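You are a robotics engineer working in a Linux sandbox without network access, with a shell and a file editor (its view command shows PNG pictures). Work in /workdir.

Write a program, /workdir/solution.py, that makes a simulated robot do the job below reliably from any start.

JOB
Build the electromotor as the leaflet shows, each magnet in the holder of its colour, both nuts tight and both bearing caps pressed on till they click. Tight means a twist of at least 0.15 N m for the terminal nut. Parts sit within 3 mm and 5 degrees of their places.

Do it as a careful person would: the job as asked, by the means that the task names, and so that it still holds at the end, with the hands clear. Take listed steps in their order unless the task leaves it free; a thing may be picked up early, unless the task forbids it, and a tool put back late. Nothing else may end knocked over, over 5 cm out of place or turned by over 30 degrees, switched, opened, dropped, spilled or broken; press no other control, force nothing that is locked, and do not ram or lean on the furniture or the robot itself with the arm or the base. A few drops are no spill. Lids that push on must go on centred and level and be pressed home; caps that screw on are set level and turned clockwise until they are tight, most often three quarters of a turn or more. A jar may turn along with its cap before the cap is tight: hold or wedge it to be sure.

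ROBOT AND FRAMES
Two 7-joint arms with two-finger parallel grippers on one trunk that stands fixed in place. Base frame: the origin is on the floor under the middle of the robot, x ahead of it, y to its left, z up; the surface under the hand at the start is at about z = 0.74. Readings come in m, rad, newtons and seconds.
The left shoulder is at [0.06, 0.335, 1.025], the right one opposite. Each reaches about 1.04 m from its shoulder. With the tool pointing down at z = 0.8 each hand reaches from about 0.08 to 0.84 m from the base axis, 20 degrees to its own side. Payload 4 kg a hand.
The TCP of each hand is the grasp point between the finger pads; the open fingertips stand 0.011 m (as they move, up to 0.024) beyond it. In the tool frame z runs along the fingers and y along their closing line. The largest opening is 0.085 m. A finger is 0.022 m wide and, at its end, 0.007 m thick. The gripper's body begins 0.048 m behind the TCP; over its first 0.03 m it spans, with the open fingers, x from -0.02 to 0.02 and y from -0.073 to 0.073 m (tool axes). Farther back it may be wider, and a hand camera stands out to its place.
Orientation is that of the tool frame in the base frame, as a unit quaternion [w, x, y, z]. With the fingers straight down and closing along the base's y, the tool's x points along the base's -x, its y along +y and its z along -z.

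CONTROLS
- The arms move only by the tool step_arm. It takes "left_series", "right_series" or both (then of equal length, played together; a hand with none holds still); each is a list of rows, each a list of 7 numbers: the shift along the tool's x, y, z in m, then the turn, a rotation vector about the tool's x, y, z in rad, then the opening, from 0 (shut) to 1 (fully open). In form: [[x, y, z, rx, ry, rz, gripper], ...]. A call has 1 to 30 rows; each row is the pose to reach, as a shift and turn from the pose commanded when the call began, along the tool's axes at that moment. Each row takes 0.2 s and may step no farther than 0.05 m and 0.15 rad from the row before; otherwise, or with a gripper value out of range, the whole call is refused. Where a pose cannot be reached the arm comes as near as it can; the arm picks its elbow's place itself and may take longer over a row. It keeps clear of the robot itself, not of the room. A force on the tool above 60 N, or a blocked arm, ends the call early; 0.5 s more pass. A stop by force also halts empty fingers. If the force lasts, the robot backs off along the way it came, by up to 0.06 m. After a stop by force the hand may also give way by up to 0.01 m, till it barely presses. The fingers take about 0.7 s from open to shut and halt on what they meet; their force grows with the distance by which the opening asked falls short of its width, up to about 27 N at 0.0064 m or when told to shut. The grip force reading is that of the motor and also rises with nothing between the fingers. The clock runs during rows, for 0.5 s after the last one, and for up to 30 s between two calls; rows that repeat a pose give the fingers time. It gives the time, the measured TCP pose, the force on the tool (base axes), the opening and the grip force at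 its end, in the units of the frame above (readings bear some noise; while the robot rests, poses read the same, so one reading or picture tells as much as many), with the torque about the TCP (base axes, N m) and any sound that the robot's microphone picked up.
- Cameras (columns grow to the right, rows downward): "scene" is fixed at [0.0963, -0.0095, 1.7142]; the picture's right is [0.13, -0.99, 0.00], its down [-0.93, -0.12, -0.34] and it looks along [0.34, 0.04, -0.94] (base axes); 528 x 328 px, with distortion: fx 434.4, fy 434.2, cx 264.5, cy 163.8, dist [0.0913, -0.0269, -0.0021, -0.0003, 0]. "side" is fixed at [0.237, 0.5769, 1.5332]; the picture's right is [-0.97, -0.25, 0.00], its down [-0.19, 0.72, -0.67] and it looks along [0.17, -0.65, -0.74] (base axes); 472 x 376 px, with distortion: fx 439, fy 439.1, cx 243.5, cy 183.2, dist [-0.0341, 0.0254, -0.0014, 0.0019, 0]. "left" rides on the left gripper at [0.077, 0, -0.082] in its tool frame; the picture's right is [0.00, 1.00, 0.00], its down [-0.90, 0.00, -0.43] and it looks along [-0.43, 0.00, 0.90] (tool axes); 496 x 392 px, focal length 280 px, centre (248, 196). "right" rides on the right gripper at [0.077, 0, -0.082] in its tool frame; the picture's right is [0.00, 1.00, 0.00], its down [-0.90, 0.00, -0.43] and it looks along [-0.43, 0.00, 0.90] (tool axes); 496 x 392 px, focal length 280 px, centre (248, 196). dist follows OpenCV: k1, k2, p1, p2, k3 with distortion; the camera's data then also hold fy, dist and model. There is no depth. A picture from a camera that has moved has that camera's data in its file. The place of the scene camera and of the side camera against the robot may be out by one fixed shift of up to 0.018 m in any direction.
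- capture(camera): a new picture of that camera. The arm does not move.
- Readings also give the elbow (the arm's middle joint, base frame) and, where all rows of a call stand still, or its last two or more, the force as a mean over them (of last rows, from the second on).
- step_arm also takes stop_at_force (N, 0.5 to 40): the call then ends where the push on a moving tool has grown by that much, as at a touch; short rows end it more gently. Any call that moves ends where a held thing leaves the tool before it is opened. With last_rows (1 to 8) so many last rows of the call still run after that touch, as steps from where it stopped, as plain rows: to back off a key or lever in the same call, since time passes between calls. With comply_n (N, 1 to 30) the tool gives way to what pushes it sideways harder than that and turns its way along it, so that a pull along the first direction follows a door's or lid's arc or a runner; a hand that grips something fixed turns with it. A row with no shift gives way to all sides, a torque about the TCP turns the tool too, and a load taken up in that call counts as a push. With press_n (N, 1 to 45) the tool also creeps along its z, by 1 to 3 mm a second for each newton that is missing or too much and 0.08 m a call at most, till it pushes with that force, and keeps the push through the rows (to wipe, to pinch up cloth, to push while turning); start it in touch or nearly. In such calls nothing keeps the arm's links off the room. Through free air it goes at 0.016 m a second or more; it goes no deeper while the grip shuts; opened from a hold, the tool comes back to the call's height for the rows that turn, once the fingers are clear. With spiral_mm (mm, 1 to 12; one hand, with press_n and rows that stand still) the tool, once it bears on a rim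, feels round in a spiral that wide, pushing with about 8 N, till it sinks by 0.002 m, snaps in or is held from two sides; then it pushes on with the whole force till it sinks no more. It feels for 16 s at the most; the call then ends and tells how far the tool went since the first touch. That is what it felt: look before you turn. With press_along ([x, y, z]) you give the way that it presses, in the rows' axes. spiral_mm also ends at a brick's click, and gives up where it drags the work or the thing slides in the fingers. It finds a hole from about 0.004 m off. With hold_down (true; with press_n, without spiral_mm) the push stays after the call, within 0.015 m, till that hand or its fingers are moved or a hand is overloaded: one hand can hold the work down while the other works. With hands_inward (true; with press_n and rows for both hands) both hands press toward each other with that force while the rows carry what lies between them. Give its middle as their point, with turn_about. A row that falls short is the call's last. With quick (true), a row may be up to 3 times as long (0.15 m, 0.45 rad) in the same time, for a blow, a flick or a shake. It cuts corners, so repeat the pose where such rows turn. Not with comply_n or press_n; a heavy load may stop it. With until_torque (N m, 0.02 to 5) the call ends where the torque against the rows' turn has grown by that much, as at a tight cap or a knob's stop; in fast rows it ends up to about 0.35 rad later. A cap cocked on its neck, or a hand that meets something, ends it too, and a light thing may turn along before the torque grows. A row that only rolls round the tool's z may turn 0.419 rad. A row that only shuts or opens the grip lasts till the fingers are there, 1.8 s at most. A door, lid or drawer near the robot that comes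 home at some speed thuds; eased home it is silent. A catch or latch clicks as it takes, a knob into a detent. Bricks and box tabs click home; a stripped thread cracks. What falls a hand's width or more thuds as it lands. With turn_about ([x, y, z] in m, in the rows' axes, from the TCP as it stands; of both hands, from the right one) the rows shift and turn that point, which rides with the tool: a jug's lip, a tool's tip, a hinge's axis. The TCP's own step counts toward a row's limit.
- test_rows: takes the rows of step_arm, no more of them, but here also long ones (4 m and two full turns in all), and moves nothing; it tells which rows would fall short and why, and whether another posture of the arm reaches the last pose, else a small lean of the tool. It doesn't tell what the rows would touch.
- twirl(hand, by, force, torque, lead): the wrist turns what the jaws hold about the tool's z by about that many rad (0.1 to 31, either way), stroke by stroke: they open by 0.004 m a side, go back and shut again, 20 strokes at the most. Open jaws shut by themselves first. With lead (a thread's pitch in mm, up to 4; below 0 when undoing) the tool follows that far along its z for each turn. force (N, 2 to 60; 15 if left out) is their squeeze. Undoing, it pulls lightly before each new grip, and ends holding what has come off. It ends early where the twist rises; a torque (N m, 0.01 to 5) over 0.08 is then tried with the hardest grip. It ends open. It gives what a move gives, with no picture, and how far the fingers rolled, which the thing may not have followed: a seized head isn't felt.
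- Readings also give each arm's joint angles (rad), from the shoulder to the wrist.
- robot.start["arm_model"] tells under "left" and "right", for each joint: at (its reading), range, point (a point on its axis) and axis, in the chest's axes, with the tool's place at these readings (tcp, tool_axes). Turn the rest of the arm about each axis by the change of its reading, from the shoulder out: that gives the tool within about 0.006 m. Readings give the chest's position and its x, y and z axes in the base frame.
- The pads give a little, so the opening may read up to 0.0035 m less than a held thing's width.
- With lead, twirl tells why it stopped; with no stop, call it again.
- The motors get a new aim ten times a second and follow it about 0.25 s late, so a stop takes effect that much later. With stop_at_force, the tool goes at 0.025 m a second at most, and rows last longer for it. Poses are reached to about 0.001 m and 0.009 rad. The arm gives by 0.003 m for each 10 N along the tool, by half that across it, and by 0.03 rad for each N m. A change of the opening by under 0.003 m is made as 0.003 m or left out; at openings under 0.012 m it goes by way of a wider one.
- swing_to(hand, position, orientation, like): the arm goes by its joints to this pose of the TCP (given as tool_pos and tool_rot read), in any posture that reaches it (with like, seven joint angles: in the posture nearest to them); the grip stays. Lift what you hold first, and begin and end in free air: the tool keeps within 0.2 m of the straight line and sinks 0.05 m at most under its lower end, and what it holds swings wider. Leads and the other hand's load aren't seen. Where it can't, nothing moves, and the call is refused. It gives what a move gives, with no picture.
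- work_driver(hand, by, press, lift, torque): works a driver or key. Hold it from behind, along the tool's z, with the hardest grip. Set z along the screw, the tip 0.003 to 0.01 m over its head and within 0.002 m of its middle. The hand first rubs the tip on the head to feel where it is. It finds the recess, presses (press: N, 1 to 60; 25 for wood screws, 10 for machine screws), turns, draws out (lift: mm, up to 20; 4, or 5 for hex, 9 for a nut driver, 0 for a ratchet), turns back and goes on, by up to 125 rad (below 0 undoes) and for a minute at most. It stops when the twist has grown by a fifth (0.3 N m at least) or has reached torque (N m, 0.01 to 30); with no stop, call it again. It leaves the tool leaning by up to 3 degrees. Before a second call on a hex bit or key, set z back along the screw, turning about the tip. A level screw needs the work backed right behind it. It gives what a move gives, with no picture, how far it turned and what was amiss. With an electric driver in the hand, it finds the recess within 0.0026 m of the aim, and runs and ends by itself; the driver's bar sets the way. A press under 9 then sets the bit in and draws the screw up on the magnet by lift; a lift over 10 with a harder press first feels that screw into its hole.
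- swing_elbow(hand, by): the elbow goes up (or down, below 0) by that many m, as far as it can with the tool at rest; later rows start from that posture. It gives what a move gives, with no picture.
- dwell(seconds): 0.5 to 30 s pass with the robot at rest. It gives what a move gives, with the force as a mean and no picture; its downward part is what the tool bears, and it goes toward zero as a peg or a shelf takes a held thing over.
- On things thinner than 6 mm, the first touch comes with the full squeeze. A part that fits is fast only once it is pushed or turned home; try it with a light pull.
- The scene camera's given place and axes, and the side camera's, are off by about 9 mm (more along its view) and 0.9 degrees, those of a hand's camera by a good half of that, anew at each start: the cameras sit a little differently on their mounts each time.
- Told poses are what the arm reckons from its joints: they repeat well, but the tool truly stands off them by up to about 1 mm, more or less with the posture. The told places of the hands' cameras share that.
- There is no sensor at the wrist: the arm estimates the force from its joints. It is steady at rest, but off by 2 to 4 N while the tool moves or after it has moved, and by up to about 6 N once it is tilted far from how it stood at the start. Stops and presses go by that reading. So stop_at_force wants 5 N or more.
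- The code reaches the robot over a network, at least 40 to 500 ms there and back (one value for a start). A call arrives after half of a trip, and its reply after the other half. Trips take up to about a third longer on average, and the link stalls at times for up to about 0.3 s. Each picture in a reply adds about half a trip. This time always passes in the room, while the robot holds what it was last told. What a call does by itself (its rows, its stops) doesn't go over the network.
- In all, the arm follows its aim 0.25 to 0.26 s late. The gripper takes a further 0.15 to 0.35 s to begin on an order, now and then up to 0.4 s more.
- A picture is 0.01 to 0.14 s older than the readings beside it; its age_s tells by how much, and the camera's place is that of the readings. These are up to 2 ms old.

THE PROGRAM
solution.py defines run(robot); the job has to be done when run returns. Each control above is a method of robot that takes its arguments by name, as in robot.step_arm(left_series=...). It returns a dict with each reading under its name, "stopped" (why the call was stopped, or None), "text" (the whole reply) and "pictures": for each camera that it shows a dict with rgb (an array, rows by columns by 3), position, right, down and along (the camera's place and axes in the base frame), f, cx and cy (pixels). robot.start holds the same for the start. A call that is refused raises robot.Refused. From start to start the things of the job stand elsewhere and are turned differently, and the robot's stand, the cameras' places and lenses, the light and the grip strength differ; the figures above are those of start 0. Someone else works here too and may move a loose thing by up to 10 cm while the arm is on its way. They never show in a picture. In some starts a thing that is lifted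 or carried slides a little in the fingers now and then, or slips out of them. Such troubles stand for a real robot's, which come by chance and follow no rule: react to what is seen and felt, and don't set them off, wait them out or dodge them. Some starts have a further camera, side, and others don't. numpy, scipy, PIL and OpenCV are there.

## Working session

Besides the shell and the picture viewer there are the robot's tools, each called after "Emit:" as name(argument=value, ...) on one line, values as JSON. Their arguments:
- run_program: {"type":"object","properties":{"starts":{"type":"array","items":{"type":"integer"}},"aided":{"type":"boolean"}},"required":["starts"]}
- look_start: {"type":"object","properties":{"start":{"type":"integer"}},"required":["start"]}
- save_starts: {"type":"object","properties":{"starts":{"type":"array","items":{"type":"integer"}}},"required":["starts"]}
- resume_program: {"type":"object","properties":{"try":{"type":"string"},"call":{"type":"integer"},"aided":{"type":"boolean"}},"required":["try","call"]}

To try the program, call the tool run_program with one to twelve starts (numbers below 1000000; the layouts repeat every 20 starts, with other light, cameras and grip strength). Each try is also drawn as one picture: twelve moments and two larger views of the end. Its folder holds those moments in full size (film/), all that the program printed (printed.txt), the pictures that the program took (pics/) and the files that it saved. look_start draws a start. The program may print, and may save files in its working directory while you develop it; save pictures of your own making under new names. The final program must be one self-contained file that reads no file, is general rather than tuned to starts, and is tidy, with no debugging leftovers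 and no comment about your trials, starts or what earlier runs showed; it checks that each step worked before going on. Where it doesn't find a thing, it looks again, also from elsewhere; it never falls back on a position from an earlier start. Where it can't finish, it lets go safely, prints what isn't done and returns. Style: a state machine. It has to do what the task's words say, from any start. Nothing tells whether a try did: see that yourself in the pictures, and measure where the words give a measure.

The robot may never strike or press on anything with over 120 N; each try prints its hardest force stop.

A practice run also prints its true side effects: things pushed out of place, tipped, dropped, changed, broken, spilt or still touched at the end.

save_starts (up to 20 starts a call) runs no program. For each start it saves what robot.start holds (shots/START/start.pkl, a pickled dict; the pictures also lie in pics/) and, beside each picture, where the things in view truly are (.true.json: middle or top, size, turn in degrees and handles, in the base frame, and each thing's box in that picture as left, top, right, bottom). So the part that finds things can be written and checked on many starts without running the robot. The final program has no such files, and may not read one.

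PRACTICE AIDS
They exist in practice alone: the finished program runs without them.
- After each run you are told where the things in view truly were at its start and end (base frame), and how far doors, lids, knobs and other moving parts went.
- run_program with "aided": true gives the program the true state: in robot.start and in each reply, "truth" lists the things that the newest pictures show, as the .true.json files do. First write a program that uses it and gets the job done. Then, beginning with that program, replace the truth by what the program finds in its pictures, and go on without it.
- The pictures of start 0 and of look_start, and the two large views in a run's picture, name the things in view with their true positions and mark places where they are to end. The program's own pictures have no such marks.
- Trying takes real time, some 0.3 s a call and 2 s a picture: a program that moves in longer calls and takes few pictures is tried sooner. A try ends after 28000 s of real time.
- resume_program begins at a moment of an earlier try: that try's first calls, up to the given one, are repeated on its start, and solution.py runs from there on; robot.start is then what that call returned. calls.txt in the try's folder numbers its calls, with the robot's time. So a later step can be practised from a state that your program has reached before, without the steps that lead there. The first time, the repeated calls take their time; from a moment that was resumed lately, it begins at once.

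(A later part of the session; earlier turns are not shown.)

View /workdir/v/a.png

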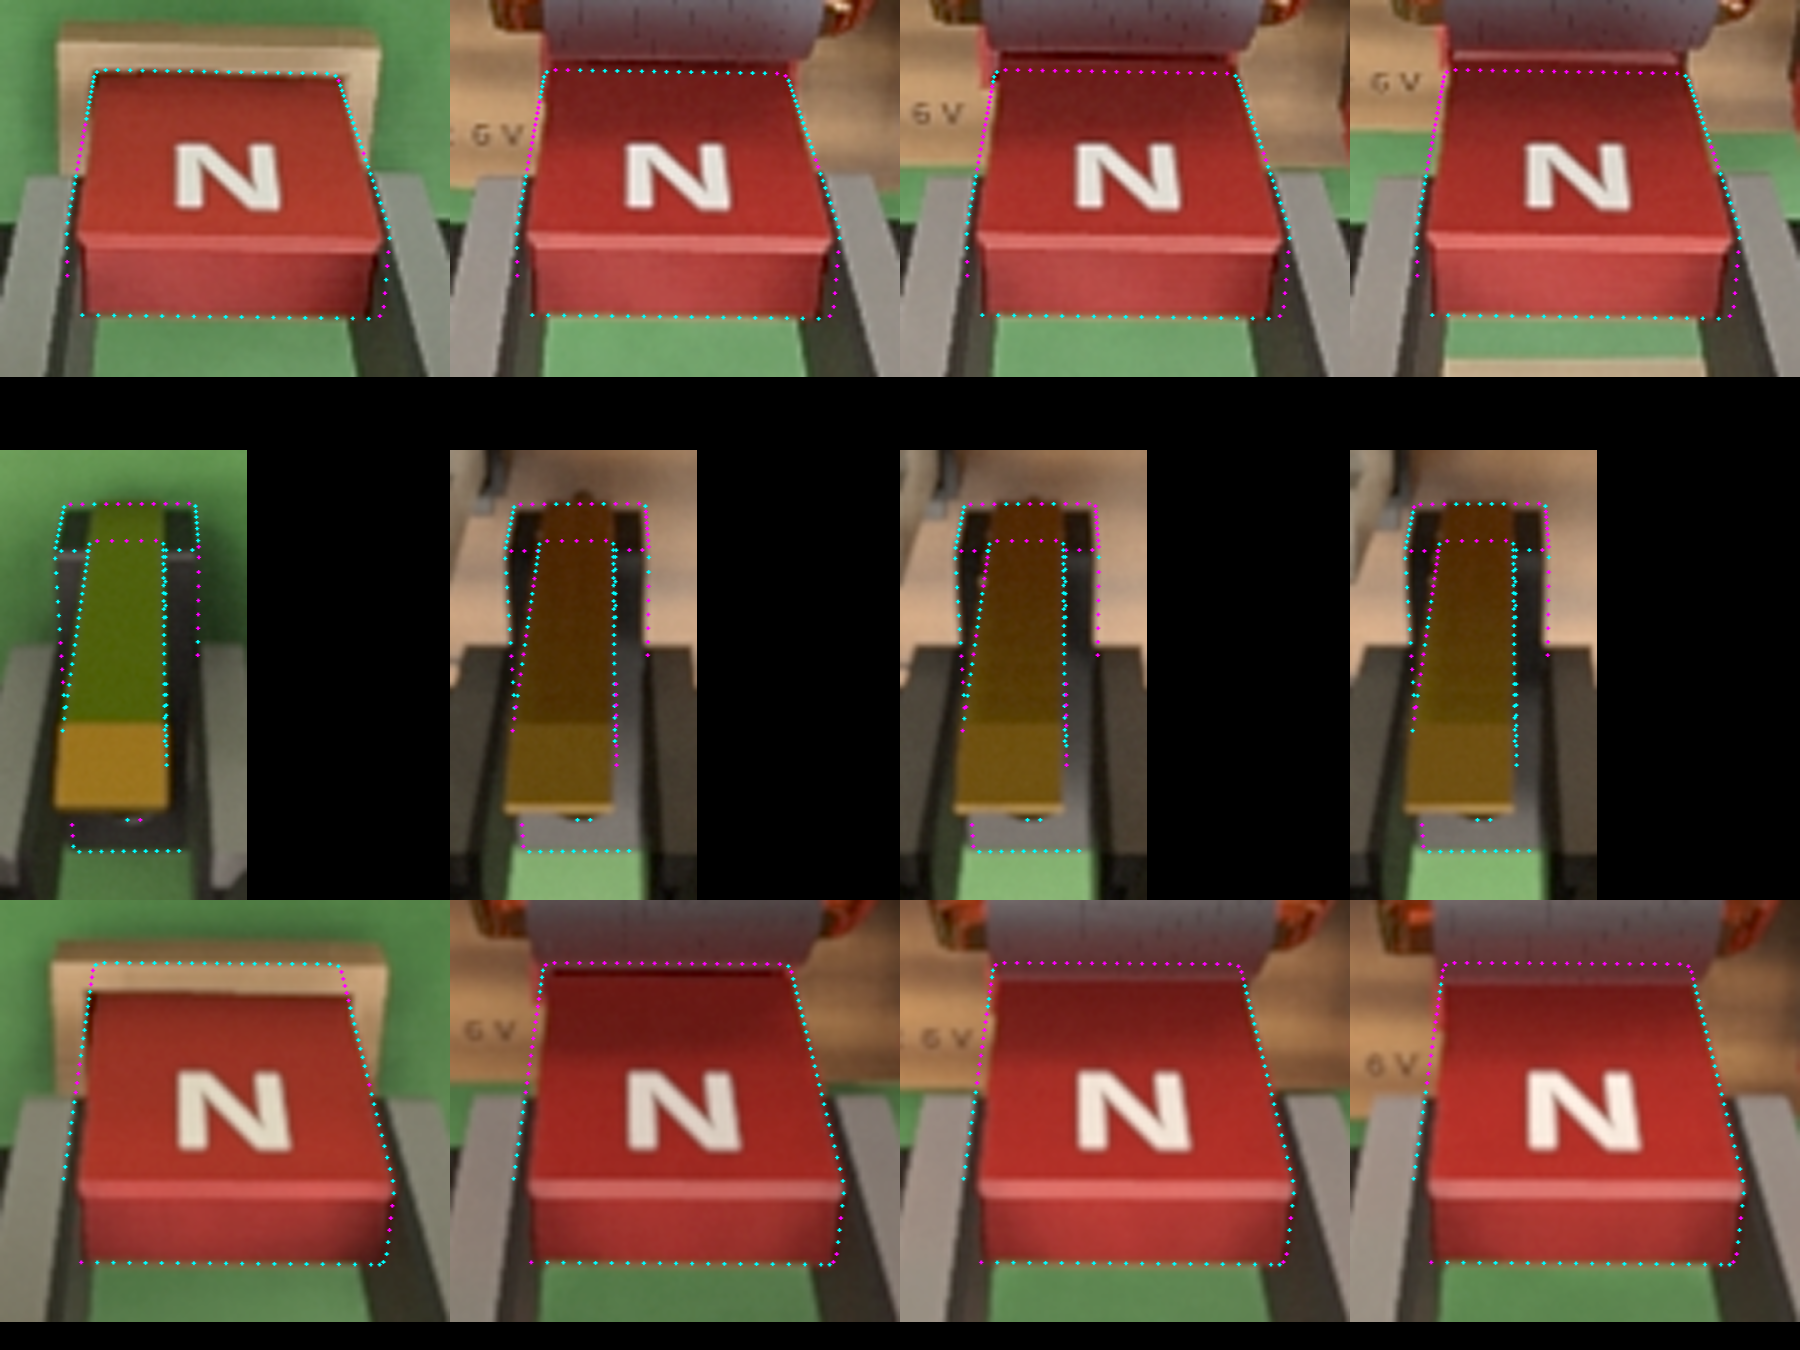

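```bash
cd /workdir && wc -l p*.py devrun.py && cat p1_core.py
```

```text
  304 p1_core.py
   97 p2_kit.py
  166 p3_hand.py
  210 p4_see.py
  390 p5_job.py
  105 devrun.py
 1272 total
import functools
import math

import cv2
import numpy as np
from scipy.ndimage import binary_fill_holes, map_coordinates
from scipy.spatial.transform import Rotation

MM = 0.001
DEG = math.pi / 180


# ---------------------------------------------------------------- poses (4 x 4 matrices)

def pose(x=0.0, y=0.0, z=0.0, rx=0.0, ry=0.0, rz=0.0):
    """Pose from a shift and a rotation vector."""
    T = np.eye(4)
    T[:3, :3] = cv2.Rodrigues(np.array([rx, ry, rz], float))[0]
    T[:3, 3] = x, y, z
    return T


def at(x=0.0, y=0.0, z=0.0, yaw=0.0):
    """Upright pose from millimetres and degrees."""
    return pose(x * MM, y * MM, z * MM, rz=yaw * DEG)


def inv(T):
    U = np.eye(4)
    U[:3, :3] = T[:3, :3].T
    U[:3, 3] = -T[:3, :3].T @ T[:3, 3]
    return U


def carry(T, points):
    return np.asarray(points) @ T[:3, :3].T + T[:3, 3]


def unpack(T):
    """Shift and rotation vector of a pose."""
    return np.r_[T[:3, 3], Rotation.from_matrix(T[:3, :3]).as_rotvec()]


def yaw_of(T):
    return math.atan2(T[1, 0], T[0, 0])


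def wrap(angle, period=2 * math.pi):
    return (angle + period / 2) % period - period / 2


# ---------------------------------------------------------------- shapes (given in mm)

def rect(length, width, z, x=0.0, y=0.0, cut=0.0):
    """Level rectangle, anticlockwise, its corners cut off by `cut`."""
    a, b = length / 2, width / 2
    ring = [(a, b), (-a, b), (-a, -b), (a, -b)]
    if cut:
        ring = [(a, b - cut), (a - cut, b), (cut - a, b), (-a, b - cut),
                (-a, cut - b), (cut - a, -b), (a - cut, -b), (a, cut - b)]
    return np.array([(x + u, y + v, z) for u, v in ring])


def circle(diameter, z, x=0.0, y=0.0, corners=20):
    t = np.arange(corners) * 2 * math.pi / corners
    return np.c_[x + diameter / 2 * np.cos(t), y + diameter / 2 * np.sin(t), np.full(corners, z)]


def box(length, width, z0, z1, x=0.0, y=0.0, bevel=0.0):
    """A convex body is a stack of rings with the same number of corners."""
    if not bevel:
        return np.array([rect(length, width, z0, x, y), rect(length, width, z1, x, y)])
    small = length - 2 * bevel, width - 2 * bevel
    return np.array([rect(*small, z0, x, y, 0.05), rect(length, width, z0 + bevel, x, y, bevel),
                     rect(length, width, z1 - bevel, x, y, bevel), rect(*small, z1, x, y, 0.05)])


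def rod(diameter, z0, z1, x=0.0, y=0.0, corners=20):
    return np.array([circle(diameter, z0, x, y, corners), circle(diameter, z1, x, y, corners)])


def along_y(body):
    """Lays an upright body down: its z becomes y."""
    return body[..., [1, 2, 0]]


def along_edges(edges, spacing):
    """Evenly spaced points on edges, and the number of the edge that each lies on."""
    span = edges[:, 1] - edges[:, 0]
    length = np.linalg.norm(span, axis=1)
    count = np.where(length < 0.5 * MM, 0, np.clip(np.round(length / (spacing * MM)), 1, 24)).astype(int)
    edge = np.repeat(np.arange(len(count)), count)
    share = np.concatenate([[]] + [(np.arange(n) + 0.5) / n for n in count if n])
    return edges[edge, 0] + share[:, None] * span[edge], edge


class Shape:
    """Convex bodies and level marks on them, with points along all their edges.

    `screens` are bodies that take up room and hide what is behind them, but whose edges are not
    looked for in pictures.
    """

    def __init__(self, bodies=(), marks=(), screens=(), spacing=1.5):
        self.hulls, self.corners = [], []
        edges = [edge for body in bodies for edge in self._add(np.asarray(body) * MM)]
        solid = np.array(edges + [edge for body in screens for edge in self._add(np.asarray(body) * MM)])
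        self.cloud = np.concatenate([along_edges(solid, 4)[0], *self.corners])
        self.middle = (self.cloud.min(0) + self.cloud.max(0)) / 2
        self.radius = np.linalg.norm(self.cloud - self.middle, axis=1).max()
        for ring in marks:
            edges += [(a * MM, b * MM, (0, 0, 1), (0, 0, 1.01)) for a, b in zip(ring, np.roll(ring, -1, 0))]
        self.edges = np.array(edges, float).reshape(-1, 4, 3)
        self.points, self.edge = along_edges(self.edges, spacing)
        span = self.edges[self.edge, 1] - self.edges[self.edge, 0]
        self.tangents = span / np.linalg.norm(span, axis=1, keepdims=True)
        self.faces = self.edges[self.edge, 2:]
        agree = (self.faces[:, 0] * self.faces[:, 1]).sum(1)
        self.crease = (agree < 0.4) | (agree > 1.005)

    def _add(self, rings):
        middle = rings.reshape(-1, 3).mean(0)
        following = np.roll(rings, -1, 1)
        sides = np.cross(following[1:] - rings[:-1], rings[1:] - following[:-1])
        ends = np.cross(rings[[0, -1]], following[[0, -1]]).sum(1)[:, None].repeat(rings.shape[1], 1)
        normals = np.concatenate([ends[:1], sides, ends[1:]])
        anchors = np.concatenate([rings[:1], rings])
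        normals /= np.linalg.norm(normals, axis=2, keepdims=True)
        normals *= np.sign(((anchors - middle) * normals).sum(2, keepdims=True))
        planes = np.concatenate([normals, (normals * anchors).sum(2, keepdims=True)], 2).reshape(-1, 4)
        radius = np.linalg.norm(rings - middle, axis=2).max()
        self.hulls.append((np.unique(planes.round(7), axis=0), middle, radius))
        self.corners.append(rings.reshape(-1, 3))
        layers, corners = rings.shape[:2]
        edges = [(rings[i, j], following[i, j], normals[i, j], normals[i + 1, j])
                 for i in range(layers) for j in range(corners)]
        return edges + [(rings[i, j], rings[i + 1, j], normals[i + 1, j], normals[i + 1, j - 1])
                        for i in range(layers - 1) for j in range(corners)]

    def hides(self, eye, points, margin):
        """Which points the bodies, grown by `margin`, hide from the eye (all in the shape's frame)."""
        rays = points - eye
        unit = rays / np.linalg.norm(rays, axis=1, keepdims=True)
        hidden = np.zeros(len(points), bool)
        for planes, middle, radius in self.hulls:
            near = np.flatnonzero(np.linalg.norm(np.cross(unit, middle - eye), axis=1) < radius + 2 * abs(margin))
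            rate = rays[near] @ planes[:, :3].T
            rate[np.abs(rate) < 1e-12] = 1e-12
            t = (planes[:, 3] + margin - planes[:, :3] @ eye) / rate
            enter = np.where(rate < 0, t, 0).max(1, initial=0)
            hidden[near] |= enter < np.where(rate > 0, t, 1).min(1, initial=1)
        return hidden

    def outline(self, eye):
        """Indices of the points that lie on an edge that shows from the eye."""
        front = ((eye - self.points)[:, None] * self.faces).sum(2) > 0
        index = np.flatnonzero((front[:, 0] != front[:, 1]) | (front.all(1) & self.crease))
        return index[~self.hides(eye, self.points[index], -0.02 * MM)]

    def distance(self, points, limit):
        """About how far the nearest point lies outside the bodies, up to `limit`."""
        for planes, middle, radius in self.hulls:
            near = points[np.linalg.norm(points - middle, axis=1) < radius + limit]
            limit = min(limit, (near @ planes[:, :3].T - planes[:, 3]).max(1).min(initial=limit))
        return limit


def clearance(shape, place, others, limit=8.0):
    """The gap in mm, up to `limit`, between a shape at a place and other shapes at theirs."""
    gap = limit * MM
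    for other, other_place in others:
        between = inv(other_place) @ place
        if np.linalg.norm(carry(between, shape.middle) - other.middle) < shape.radius + other.radius + gap:
            gap = other.distance(carry(between, shape.cloud), gap)
            gap = shape.distance(carry(inv(between), other.cloud), gap)
    return gap / MM


# ---------------------------------------------------------------- fitting shapes to pictures

class Picture:
    """A pinhole picture that can be searched for edges."""

    def __init__(self, data):
        self.rgb = np.ascontiguousarray(data["rgb"])
        self.f, self.centre = data["f"], np.array([data["cx"], data["cy"]]) - 0.5
        self.smooth = cv2.GaussianBlur(self.rgb.astype(np.float32), (0, 0), 0.6)
        self.size = np.array(self.rgb.shape[1::-1])
        self.told = np.eye(4)
        axes = np.c_[data["right"], data["down"], data["along"]]
        self.told[:3, :3] = Rotation.from_matrix(axes).as_matrix()
        self.told[:3, 3] = data["position"]

    def project(self, points):
        """Pixels of points that are given in the camera's frame."""
        return self.centre + self.f * points[..., :2] / np.maximum(points[..., 2:], 1e-3)

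    def inside(self, pixels, border=3):
        return ((pixels >= border) & (pixels < self.size - border)).all(-1)

    def colours(self, pixels):
        where = np.moveaxis(pixels[..., ::-1], -1, 0)
        return np.stack([map_coordinates(self.smooth[..., c], where, order=1, mode="nearest")
                         for c in range(3)], -1)

    def contrast(self, pixels, normals, reach):
        """Offsets along the normals, and the colour change per pixel at each of them."""
        offsets = np.arange(-math.ceil(2 * reach) - 2, math.ceil(2 * reach) + 3) / 2
        line = pixels[:, None] + offsets[None, :, None] * normals[:, None]
        beside = (normals[:, ::-1] * [1, -1])[:, None]
        profile = sum(self.colours(line + side * beside) for side in (-1, 0, 1)) / 3
        return offsets[1:-1], np.linalg.norm(profile[:, 2:] - profile[:, :-2], axis=2)

    def edges_near(self, pixels, normals, reach):
        """Offset along each normal to the likeliest edge, and that edge's strength (0 for none)."""
        offsets, change = self.contrast(pixels, normals, reach)
        before, here, after = change[:, :-2], change[:, 1:-1], change[:, 2:]
        peaks = np.where((here >= before) & (here > after) & (here > 5), here, 0)
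        best = np.argmax(np.sqrt(peaks) * np.exp(-(offsets[1:-1] / reach) ** 2), 1)
        pick = np.arange(len(best)), best
        bend = np.minimum(before[pick] - 2 * here[pick] + after[pick], -1e-6)
        fine = np.clip(0.25 * (before[pick] - after[pick]) / bend, -0.25, 0.25)
        return offsets[1:-1][best] + fine, peaks[pick]


class Sight:
    """The edges of one shape as they should show in one picture.

    `seen` is the shape's pose in the camera's frame; `others` lists shapes that may be in the
    way, with their poses in that frame.
    """

    def __init__(self, picture, shape, seen, others=()):
        self.picture = picture
        index = shape.outline(inv(seen)[:3, 3])
        self.whole = len(index)
        points = carry(seen, shape.points[index])
        keep = picture.inside(picture.project(points)) & (points[:, 2] > 0.02)
        for other, other_seen in others:
            back = inv(other_seen)
            keep &= ~other.hides(back[:3, 3], carry(back, points), 0.5 * MM)
        self.index, points = index[keep], points[keep]
        self.points = shape.points[self.index]
        self.pixels = picture.project(points)
        ahead = picture.project(points + 0.1 * MM * shape.tangents[self.index] @ seen[:3, :3].T) - self.pixels
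        self.normals = ahead[:, ::-1] * [1, -1] / np.maximum(np.linalg.norm(ahead, axis=1, keepdims=True), 1e-9)
        self.offsets = self.weights = np.zeros(len(points))

    def match(self, reach):
        """Pairs each point with an edge of the picture."""
        self.offsets, strength = self.picture.edges_near(self.pixels, self.normals, reach)
        self.weights = np.minimum(strength / 25, 1)
        return self

    def slide(self, reach):
        """Pairs the points with the picture by the one shift that puts most of them on edges."""
        steps = np.arange(-reach, reach + 0.5)
        shifts = np.stack(np.meshgrid(steps, steps), -1).reshape(-1, 2)
        offsets, change = self.picture.contrast(self.pixels, self.normals, 1.5 * reach)
        column = np.rint(2 * (shifts @ self.normals.T - offsets[0])).astype(int)
        worth = np.sqrt(np.minimum(change, 60))[np.arange(len(self.pixels)), column].sum(1)
        self.offsets = self.normals @ shifts[np.argmax(worth)]
        self.weights = np.ones(len(self.pixels))
        return self

    def misfit(self, seen):
        moved = self.picture.project(carry(seen, self.points)) - self.pixels
        return (moved * self.normals).sum(1) - self.offsets

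    def support(self):
        """Share of the points that lie on an edge of the picture."""
        if len(self.pixels) < 12:
            return 0.0
        self.match(2)
        return float(np.mean((self.weights > 0.25) & (np.abs(self.offsets) < 1)))


def fit(scene, spread, reaches=(4, 3, 2, 1.5), slide=0):
    """Finds the numbers that lay a scene's edges on those of its pictures.

    `scene(numbers)` lists the arguments of a Sight for each shape and picture. The numbers start
    at zero, and `spread` tells how far each is expected to stray from there.
    """
    spread = np.asarray(spread, float)
    free = np.flatnonzero(spread)
    numbers = np.zeros(len(spread))
    for reach in ([0] if slide else []) + list(reaches):
        sights = [Sight(*term) for term in scene(numbers)]
        sights = [s.match(reach) if reach else s.slide(slide) for s in sights]
        weights = np.concatenate([s.weights for s in sights])

        def misfit(values):
            return np.concatenate([s.misfit(term[2]) for s, term in zip(sights, scene(values))])

        error = misfit(numbers)
        slope = np.stack([(misfit(numbers + 1e-5 * np.eye(len(spread))[k]) - error) / 1e-5 * spread[k]
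                          for k in free], 1)
        step = np.zeros(len(free))
        for _ in range(5):
            trust = weights / (1 + ((error + slope @ step) / (reach / 3 or 5)) ** 2)
            step = -np.linalg.solve(slope.T @ (slope * trust[:, None]) + np.eye(len(free)),
                                    slope.T @ (error * trust) + numbers[free] / spread[free])
        numbers[free] += step * spread[free]
    return numbers
```

```bash
cd /workdir && cat p2_kit.py p3_hand.py
```

```text
# ---------------------------------------------------------------- the kit (mm; z from a thing's foot)

PLATE_SIZE, PLATE_TOP = (129.0, 168.9), 16.0
BOARD_SIZE, BOARD_MIDDLE, BOARD_THICKNESS = (290.0, 600.0), (5.0, -10.0), 25.0
LEAFLET_X = 160.0
SOCKETS_Y = (55.0, -58.0)
STUD_X, PIN_X, BRUSH_Y = 44.0, 22.0, -38.0
HOLDER_X, HOLDER_Y = 26.0, 10.0


def base_shape():
    bodies, marks = [box(*PLATE_SIZE, 1, PLATE_TOP)], []
    screens = [box(67, 35, PLATE_TOP, 18.3, 0, HOLDER_Y)]
    for side in (1, -1):
        for y in SOCKETS_Y:
            bodies.append(box(8.8, 12.1, PLATE_TOP, 17.4, side * 19.6, y))
            marks.append(circle(5.1, 18.7, side * 20, y, 12))
        bodies += [box(15.8, 35.6, 30.1, 42.2, side * HOLDER_X, HOLDER_Y),
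                   rod(6, PLATE_TOP, 38, side * STUD_X, BRUSH_Y, 12),
                   rod(3.4, PLATE_TOP, 24, side * PIN_X, BRUSH_Y, 12)]
        screens.append(box(15, 35, PLATE_TOP, 30.1, side * HOLDER_X, HOLDER_Y))
    return Shape(bodies + [box(30.4, 18.4, PLATE_TOP, 30, 0, y) for y in SOCKETS_Y], marks, screens, 2.0)


def post_shape():
    def prong(side):
        levels = [(35.9, 2.2, 0), (43.7, 2.2, 0), (47.2, 4.2, 0), (48, 4.7, 0.8)]
        return np.array([rect(12 - cut - inner, 12 - 2 * cut, z, side * (12 - cut + inner) / 2)
                         for z, inner, cut in levels])
    trunk = np.array([rect(21.4, 9.4, 0), rect(24, 12, 1.6), rect(24, 12, 36)])
    return Shape([trunk, prong(1), prong(-1)])


def brush_shape():
    marks = [circle(7.5, 12, -13.6, 0, 14), circle(5.5, 12, 8.5, 0, 12), rect(13.6, 8.4, 12.3, -2.05),
             rect(9.3, 8.4, 12.3, 17.05)]
    return Shape([box(44.1, 15.8, 0, 12, -0.45), box(1, 8, 12, 45, 22.3)], marks, [box(4, 8, 45, 50, 21)])


def armature_shape():
    bodies = [rod(37.8, -5, 25, corners=24), rod(3.6, -71.6, 65.2, corners=12), rod(13.8, -46.6, -30.5),
              rod(17.8, 65.2, 71.8), rod(8.3, -50.4, -48.2, corners=12), rod(8.3, 45.3, 47.5, corners=12)]
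    return Shape([along_y(body) for body in bodies], screens=[along_y(rod(30, -12, 32))])


def standing(shape, *turns):
    """The poses in which a shape rests on a level top, its middle over the origin."""
    poses = [pose(rx=rx * DEG, ry=ry * DEG) for rx, ry in turns]
    return [pose(*-carry(T, shape.middle)[:2], -carry(T, shape.cloud)[:, 2].min()) @ T for T in poses]


class Kind:
    """A sort of part.

    `tints` are its colours. `rests` lists how it may lie, upright first, and `twin` is the least
    turn in degrees that leaves the upright part as it was. `holds` lists grips from above: the
    fingertips' place on the part and the width between them. `lead` is the height over its seat
    at which it first meets something, and `push` the force in newtons that seats it.
    """

    def __init__(self, name, shape, tints, rests, twin, holds, lead, push, stand=None):
        self.name, self.shape, self.tints, self.rests = name, shape, tints, standing(shape, (0, 0), *rests)
        self.twin, self.holds, self.lead, self.push, self.stand = twin, holds, lead, push, stand


BASE = base_shape()
CORNER_BLOCKS = Shape(screens=[box(30, 30, 0, 10, x, y) for x in (-60, 60) for y in (-80, 80)])
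LABEL = Shape(screens=[box(18, 115, -5, 0, -128.2, 220.5)])
LEAFLET = Shape(screens=[np.array([rect(200, 1000, -BOARD_THICKNESS, LEAFLET_X + 100), rect(10, 1000, 245, LEAFLET_X + 100)])])
NUT_SHAPE = Shape([rod(23.35, 4.4, 14.1, corners=32)], [circle(6.5, 14.1, corners=14)], [rod(14, 0, 4.4)])
MAGNET_SHAPE = Shape([box(10, 30, 0, 40, bevel=0.6)])

POST = Kind("bearing post", post_shape(), ["white"], [(90, 0), (0, 90)], 180,
            [(at(0, 0, 22), 12), (at(0, 0, 22, 90), 24)], 14, 12)
BRUSH = Kind("brush holder", brush_shape(), ["black", "gold"], [(90, 0), (-90, 0), (0, 90), (0, 221)], 360,
             [(at(-6, 0, 3), 16)], 22, 10)
NUT = Kind("terminal nut", NUT_SHAPE,
           ["red"], [(90, 0)], 30, [(at(0, 0, 7), 23.4)], 10, 5, Shape(screens=[rod(4, 0, 10)]))
ARMATURE = Kind("armature", armature_shape(), ["white", "black", "gold", "red", "wood"], [], 360,
                [(at(0, 10, -6, 90), 38)], 18, 12, Shape(screens=[box(20, 8, -22, 4, 0, y) for y in (-58, 55)]))
CAP = Kind("bearing cap", Shape([box(29.2, 17, 0, 12, bevel=0.6), rod(4.4, 12, 14, corners=12)]),
           ["gold"], [(90, 0), (0, 90), (180, 0)], 180, [(at(0, 0, 3, 90), 29), (at(0, 0, 6), 17)], 5, 10)
RED_MAGNET, BLUE_MAGNET = (
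    Kind(colour + " magnet", MAGNET_SHAPE, [colour], [(90, 0), (0, 90)], 180,
         [(at(x, 0, 23), 30) for x in (-6, 6)], 12, 10, Shape(screens=[box(17, 37, 0, 6)]))
    for colour in ("red", "blue"))
KINDS = POST, BRUSH, NUT, ARMATURE, CAP, RED_MAGNET, BLUE_MAGNET

# The leaflet's steps in their order: a part and its seat on the base.
STEPS = [*((POST, at(0, y, PLATE_TOP)) for y in SOCKETS_Y[::-1]),
         (BRUSH, at(-30.45, BRUSH_Y, PLATE_TOP)), (BRUSH, at(30.45, BRUSH_Y, PLATE_TOP, 180)),
         *((NUT, at(x, BRUSH_Y, 28)) for x in (-STUD_X, STUD_X)),
         (ARMATURE, at(0, 0, 54)),
         *((CAP, at(0, y, 60)) for y in SOCKETS_Y[::-1]),
         (RED_MAGNET, at(-HOLDER_X, HOLDER_Y, 30)), (BLUE_MAGNET, at(HOLDER_X, HOLDER_Y, 30))]


# ---------------------------------------------------------------- the hands
# A hand's frame lies at its TCP, with z up along the wrist, y along the closing line and x away
# from the camera.

FLIP = np.diag([-1.0, 1, -1, 1])
CAMERA = pose(-0.077, 0, 0.082, ry=-25.5 * DEG) @ np.array([[0, 1, 0, 0], [1, 0, 0, 0], [0, 0, -1, 0], [0, 0, 0, 1.0]])
FULL_OPENING = 85.0
WRIST_RANGE = 175 * DEG
SHOULDER = np.array([0.06, 0.335])


def tip_depth(opening):
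    """How far the fingertips stand below the TCP (mm); they swing forward as they shut."""
    return 11.2 - 43.4 + math.sqrt(57.15 ** 2 - (37.16 - (FULL_OPENING - opening) / 2) ** 2)


@functools.lru_cache(maxsize=64)
def finger_shapes(opening):
    """The two fingers; their links count as screens."""
    tip, inner = -tip_depth(opening), opening / 2
    profile = [(11, 37.8), (11, 4.5), (9.7, 1.3), (6.5, 0), (-6.5, 0), (-9.7, 1.3), (-11, 4.5), (-11, 37.8)]

    def finger(side):
        pad = np.array([[(x, side * y, tip + z) for x, z in profile] for y in (inner, inner + 6.65)])
        back = np.array([rect(15, thick, tip + z, 0, side * (inner + 6.7 + thick / 2))
                         for z, thick in ((3, 2), (10, 6.3), (38, 6.3))])
        links = np.array([rect(28, 29, tip + 37, 0, side * (inner + 15.5)), rect(40, 62 + 0.3 * inner - 6, 80, 0,
                                                                                 side * (34 + 0.15 * inner))])
        return Shape([pad], screens=[back, links])

    return finger(1), finger(-1)


WRIST = Shape(screens=[box(40, 80, 44, 96), rod(78, 96, 260, corners=10), box(26, 40, 79, 126, 44),
                       box(44, 36, 79, 126, -81), box(50, 90, 122, 185, -58)])


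def hand_shapes(opening):
    return [*finger_shapes(round(float(opening), 1)), WRIST]


class Trouble(Exception):
    """A step did not work out."""


class Hand:
    """One arm with its gripper and camera."""

    def __init__(self, robot, side):
        self.robot, self.side = robot, side
        self.sign = 1 if side == "left" else -1
        self.mount = CAMERA
        self.offsets, self.sounds = [], []
        self.read(robot.start)
        self.asked = min(self.opening, FULL_OPENING)

    def read(self, reply):
        w, x, y, z = reply[self.side + "_tool_rot"]
        tool = np.eye(4)
        tool[:3, :3] = Rotation.from_quat([x, y, z, w]).as_matrix()
        tool[:3, 3] = reply[self.side + "_tool_pos"]
        self.pose = tool @ FLIP
        self.force = np.array(reply[self.side + "_force"])
        self.opening = reply[self.side + "_opening"] / MM
        self.wrist = reply[self.side + "_joint angles"][6]
        self.reply = reply
        return self.listen(reply)

    def listen(self, reply):
        self.sounds += [line for line in reply["text"].splitlines() if line.startswith("heard")]
        return reply

    def look(self):
        """A new picture, with the camera's and the hand's poses at that moment."""
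        return self.frame(self.listen(self.robot.capture(camera=self.side)))

    def frame(self, reply):
        picture = Picture(reply["pictures"][self.side])
        picture.hand = picture.told @ inv(CAMERA)
        self.offsets.append(self.pose[:3, 3] - picture.hand[:3, 3])
        picture.hand[:3, 3] += np.median(self.offsets[-9:], 0)
        self.pose = picture.hand
        picture.camera = picture.hand @ self.mount
        picture.fingers = [(finger, picture.hand) for finger in hand_shapes(self.opening)[:2]]
        return picture

    def bearing(self, T):
        return math.atan2(T[1, 3] - self.sign * SHOULDER[1], T[0, 3] - SHOULDER[0])

    def wrist_at(self, T):
        """About where the last joint stands for a pose of the hand; 0 is the middle of its range."""
        return wrap(math.pi + self.sign * (self.bearing(T) - yaw_of(T)))

    def play(self, poses, openings=None, **options):
        """One call of step_arm through poses that are given relative to the hand."""
        openings = openings or [self.asked] * len(poses)
        self.asked = openings[-1]
        rows = [[*map(float, unpack(FLIP @ T @ FLIP)), opening / FULL_OPENING] for T, opening in zip(poses, openings)]
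        return self.read(self.robot.step_arm(**{self.side + "_series": rows}, **options))

    def move(self, *goals, pace=30.0, **options):
        """One call, straight from goal to goal at `pace` mm a row."""
        rows, start = [], np.eye(4)
        for goal in goals:
            step = unpack(inv(self.pose @ start) @ goal)
            count = max(np.linalg.norm(step[:3]) / (pace * MM), np.linalg.norm(step[3:]) / 0.14)
            count = min(max(math.ceil(count), 1), 29 // len(goals))
            rows += [start @ pose(*step * k / count) for k in range(1, count + 1)]
            start = rows[-1]
        return self.play(rows + rows[-1:], **options)

    def shift(self, x=0.0, y=0.0, z=0.0, **options):
        return self.move(at(x, y, z) @ self.pose, **options)

    def travel(self, goal, pace=30.0):
        """Through free air to the goal, turning the way round that the wrist allows."""
        for _ in range(6):
            turn = wrap(yaw_of(goal) - yaw_of(self.pose))
            wrist = self.wrist + self.sign * (self.bearing(goal) - self.bearing(self.pose) - turn)
            if abs(wrist) > WRIST_RANGE + 30 * DEG:
                turn -= math.copysign(2 * math.pi, turn)
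            way = goal[:3, 3] - self.pose[:3, 3]
            share = min(1.0, 140 * DEG / max(abs(turn), 1e-6), 25 * pace * MM / max(np.linalg.norm(way), 1e-6))
            stage = goal
            if share < 1:
                stage = pose(rz=share * turn) @ self.pose
                stage[:3, 3] = self.pose[:3, 3] + share * way
            reply = self.move(stage, pace=pace)
            if reply["stopped"]:
                raise Trouble("the " + self.side + " arm was stopped: " + str(reply["stopped"]))
            if self.near(goal, 4, 2):
                return
            if "out of reach" in reply["text"] and not self.near(stage, 4, 2):
                break
        raise Trouble("the " + self.side + " arm can't reach its goal")

    def feel_to(self, goal):
        """Slowly to a goal among things; a touch on the way is trouble."""
        if self.move(goal, stop_at_force=9)["stopped"] or not self.near(goal, 4, 2.5):
            raise Trouble("the " + self.side + " hand met something on its way")

    def near(self, goal, millimetres, degrees):
        off = unpack(inv(self.pose) @ goal)
        return np.linalg.norm(off[:3]) < millimetres * MM and np.linalg.norm(off[3:]) < degrees * DEG

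    def grip(self, opening):
        self.asked = opening
        return self.play([np.eye(4)] * 2)

    def press(self, force, rows=8, **options):
        return self.play([np.eye(4)] * rows, press_n=force, **options)


def mount_from_fingers(picture):
    """The camera's pose on the hand, from where the fingers show, and how well they match."""
    def attempt(guess):
        def scene(v):
            return [(picture, finger, inv(guess @ pose(*v))) for finger, _ in picture.fingers]

        v = fit(scene, [0.01] * 3 + [0.005] * 3, (6, 4, 3, 2, 1.5), slide=14)
        return guess @ pose(*v), min(Sight(*term).support() for term in scene(v))

    guesses = [CAMERA @ at(x, y, z) for x in (-5, 5) for y in (-9, 0, 9) for z in (-9, 0, 9)]
    return max(map(attempt, guesses), key=lambda found: found[1])
```

```bash
cd /workdir && cat p4_see.py
```

```text
# ---------------------------------------------------------------- finding things

BOARD_GREEN = np.array([92.0, 150.0, 82.0])


@functools.lru_cache(maxsize=2)
def tints_of(picture):
    """Masks of the picture's colours, balanced on the green of the board."""
    r, g, b = np.moveaxis(picture.smooth + 8, 2, 0)
    board = picture.smooth[(g > 1.2 * r) & (g > 1.2 * b)]
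    gains = BOARD_GREEN / np.median(board, 0) if len(board) > 2000 else 1.0
    r, g, b = np.moveaxis(picture.smooth * gains + 8, 2, 0)
    u, v = np.log(r / g), np.log(g / b)
    tints = {"green": (v - u > 0.52) & (u < -0.17) & (v > 0.15),
             "blue": (u + v < -0.25) & (v < 0.05),
             "red": (u > 0.48) & (v < 0.5 * u)}
    rest = ~(tints["green"] | tints["blue"] | tints["red"])
    tints["gold"] = rest & (v > 0.42) & (u + v > 0.5)
    tints["black"] = rest & ~tints["gold"] & (np.where(u + v < 0.25, 135, 75) > g)
    tints["white"] = rest & (u + v < 0.22) & (g > 95)
    tints["wood"] = rest & ~(tints["gold"] | tints["black"] | tints["white"])
    return tints


def tinted(picture, kind):
    """Mask of a kind's colours, with their blurred rim."""
    tints = tints_of(picture)
    core = np.any([tints[tint] for tint in kind.tints], 0).astype(np.uint8)
    return (cv2.dilate(core, np.ones((3, 3), np.uint8)) > 0) & ~tints["green"]


def blobs(mask, least=25):
    """The connected patches of a mask with their holes filled, each as an array of pixels."""
    mask = cv2.morphologyEx(mask.astype(np.uint8), cv2.MORPH_CLOSE, np.ones((3, 3), np.uint8))
    count, labels, stats, _ = cv2.connectedComponentsWithStats(mask)
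    return [np.argwhere(binary_fill_holes(labels[y:y + h, x:x + w] == k))[:, ::-1] + (x, y)
            for k, (x, y, w, h, area) in enumerate(stats) if k and area >= least]


def on_level(picture, pixels, z):
    """Where the rays through these pixels meet the height z."""
    flat = (np.asarray(pixels) - picture.centre) / picture.f
    rays = np.concatenate([flat, np.ones_like(flat[..., :1])], -1) @ picture.camera[:3, :3].T
    return picture.camera[:3, 3] + rays * (z - picture.camera[2, 3]) / np.minimum(rays[..., 2:], -1e-3)


def silhouette(picture, things, corner=(0, 0), size=None):
    """Mask of where shapes at their places show, in the whole picture or in a window of it."""
    mask = np.zeros((picture.size if size is None else size)[::-1], np.uint8)
    for shape, place in things:
        seen = inv(picture.camera) @ place
        for corners in shape.corners:
            points = carry(seen, corners)
            if points[:, 2].max() > 0.01:
                pixels = np.clip(picture.project(points) - corner, -2000, 2000)
                cv2.fillConvexPoly(mask, cv2.convexHull(np.rint(16 * pixels).astype(np.int32)), 1, shift=4)
    return mask > 0


def sight_of(picture, shape, place, others=()):
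    """Arguments of a Sight for a shape at a place in the base frame."""
    back = inv(picture.camera)
    return picture, shape, back @ place, [(s, back @ T) for s, T in [*picture.fingers, *others]]


def refine(pictures, shape, place, spread, others=(), reaches=(4, 3, 2, 1.5), slide=0, axes=None):
    """A shape's place fitted to pictures, and the share of its edges that they confirm.

    `spread` is how far the place may be off: x, y, z in mm, then three turns in degrees. They
    count from the shape's middle, along the axes of the pose `axes` (of the base frame if None).
    """
    pivot = np.eye(4) if axes is None else axes.copy()
    pivot[:3, 3] = carry(place, shape.middle)
    rest = inv(pivot) @ place

    def scene(v):
        return [sight_of(picture, shape, pivot @ pose(*v) @ rest, others) for picture in pictures]

    v = fit(scene, np.multiply(spread, [MM] * 3 + [DEG] * 3), reaches, slide)
    return pivot @ pose(*v) @ rest, float(np.mean([Sight(*term).support() for term in scene(v)]))


def fit_in_hand(picture, shape, held):
    """Where a held part shows in the hand's frame; it can slide and swing between the pads."""
    place, support = refine([picture], shape, picture.hand @ held, (4, 0.5, 4, 1, 8, 1), (), (6, 4, 3, 2, 1.5),
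                            axes=picture.hand)
    return inv(picture.hand) @ place, support


def find_base(picture, board_z):
    """The motor base, known by its red and blue holders; None if it doesn't show."""
    rim = board_z + 38 * MM
    tints = tints_of(picture)
    reds, blues = ([on_level(picture, blob.mean(0), rim) for blob in blobs(tints[colour])]
                   for colour in ("red", "blue"))
    best, best_support = None, 0.5
    for red in reds:
        for blue in blues:
            across = blue - red
            if abs(np.linalg.norm(across) / MM - 2 * HOLDER_X) > 14:
                continue
            for turn in (0, -8, 8):
                guess = pose(*(red + blue) / 2, rz=math.atan2(across[1], across[0]) + turn * DEG)
                guess = guess @ at(0, -HOLDER_Y, -38)
                guess, _ = refine([picture], BASE, guess, (10, 10, 10, 0, 0, 5), reaches=(8, 6, 4), slide=10)
                place, support = refine([picture], BASE, guess, (5, 5, 5, 0, 0, 3))
                if support > best_support:
                    best, best_support = place, support
    return best


def floor_under(base, point):
    """The height of the plate, the board or the table, whichever lies under a point."""
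    x, y, _ = carry(inv(base), point) / MM
    level = -BOARD_THICKNESS
    if abs(x - BOARD_MIDDLE[0]) < BOARD_SIZE[0] / 2 and abs(y - BOARD_MIDDLE[1]) < BOARD_SIZE[1] / 2:
        level = PLATE_TOP if abs(x) < PLATE_SIZE[0] / 2 and abs(y) < PLATE_SIZE[1] / 2 else 0
    return carry(base, np.array([x, y, level]) * MM)[2]


class Part:
    """A part as it was seen; `rest` tells which way up it lies (0 for upright)."""

    def __init__(self, kind, place, rest=0, score=1.0):
        self.kind, self.place, self.rest, self.score = kind, place, rest, score
        self.middle = carry(place, kind.shape.middle)
        self.solid = kind.shape, place


def match_blob(picture, blob, kind, floor, others):
    """The part of a kind, lying at the height `floor`, that best explains a blob; or None."""
    shape, centre = kind.shape, blob.mean(0)
    corner = blob.min(0) - 12
    size = blob.max(0) + 12 - corner
    target = np.zeros(size[::-1], bool)
    target[tuple((blob - corner).T[::-1])] = True
    reach = picture.f * shape.radius / np.linalg.norm(on_level(picture, centre, floor) - picture.camera[:3, 3])
    if not 0.5 < np.linalg.norm(blob - centre, axis=1).max() / reach < 2.2:
        return None

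    def overlap(place):
        mask = silhouette(picture, [(shape, place)], corner, size)
        return (mask & target).sum() / (mask | target).sum(), mask

    guesses = []
    for rest, lying in enumerate(kind.rests):
        height = floor + carry(lying, shape.middle)[2]
        spot = on_level(picture, centre, height)
        for yaw in range(0, 360 if rest else kind.twin, 15):
            place = pose(*spot[:2], floor, rz=yaw * DEG) @ lying
            mask = overlap(place)[1]
            if mask.any():
                place = pose(*spot - on_level(picture, np.argwhere(mask).mean(0)[::-1] + corner, height)) @ place
                guesses.append((overlap(place)[0], rest, place))
    guesses.sort(key=lambda guess: -guess[0])
    best = None
    for share, rest, place in guesses[:4] + [guess for guess in guesses[4:] if guess[1] == 0][:2]:
        if share > 0.45:
            place, support = refine([picture], shape, place, (2, 2, 0, 0, 0, 8), others, (3, 2, 1.5))
            score = support * overlap(place)[0] * (0.85 if rest else 1)
            if score > (best.score if best else 0.3):
                best = Part(kind, place, rest, score)
    return best


def find_parts(picture, kinds, base, known):
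    """The parts that show whole on or beside the board, apart from the known things."""
    free = ~silhouette(picture, [*picture.fingers, *known, (LABEL, base)])
    found = []
    for kind in kinds:
        for blob in blobs(tinted(picture, kind) & free, 60):
            spot = on_level(picture, blob.mean(0), base[2, 3] + 10 * MM)
            x, y, _ = carry(inv(base), spot) / MM
            if picture.inside(blob, 1).all() and abs(x) < LEAFLET_X + 10 and abs(y) < 420:
                part = match_blob(picture, blob, kind, floor_under(base, spot), known)
                if part:
                    found.append((part.score * len(blob), part, blob))
    parts = []
    for _, part, blob in sorted(found, key=lambda entry: -entry[0]):
        if silhouette(picture, [other.solid for other in parts])[blob[:, 1], blob[:, 0]].mean() < 0.3:
            parts.append(part)
    return parts


def follow(picture, part, known):
    """A part fitted anew where it was last seen; None if it is no longer there."""
    place, support = refine([picture], *part.solid, (3, 3, 0, 0, 0, 6), known, slide=4)
    area = silhouette(picture, [(part.kind.shape, place)]) & ~silhouette(picture, picture.fingers)
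    if support > 0.45 and tinted(picture, part.kind)[area].mean() > 0.7:
        return Part(part.kind, place, part.rest, 0.9 * support * (0.85 if part.rest else 1))
    return None


def mount_from_base(pictures, base):
    """The camera's pose on the hand and the base's place, from views of the base from several sides."""
    first = pictures[0]
    mount = inv(first.hand) @ first.camera
    base = refine(pictures[1:2], BASE, base, (5, 5, 5, 0, 0, 3), reaches=(8, 6, 4, 3, 2), slide=10)[0]

    def scene(v):
        for picture in pictures:
            picture.camera = picture.hand @ mount @ pose(*v[:6])
        fingers = inv(mount @ pose(*v[:6])) @ pose(0, 0, 0, *v[12:])
        return [*(sight_of(picture, BASE, base @ pose(*v[6:12])) for picture in pictures),
                *((first, finger, fingers) for finger, _ in first.fingers)]

    v = fit(scene, [0.003] * 3 + [0.01] * 3 + [0.003] * 5 + [0.02] + [0.003] * 3, (6, 5, 4, 3, 2, 1.5))
    return mount @ pose(*v[:6]), base @ pose(*v[6:12])
```

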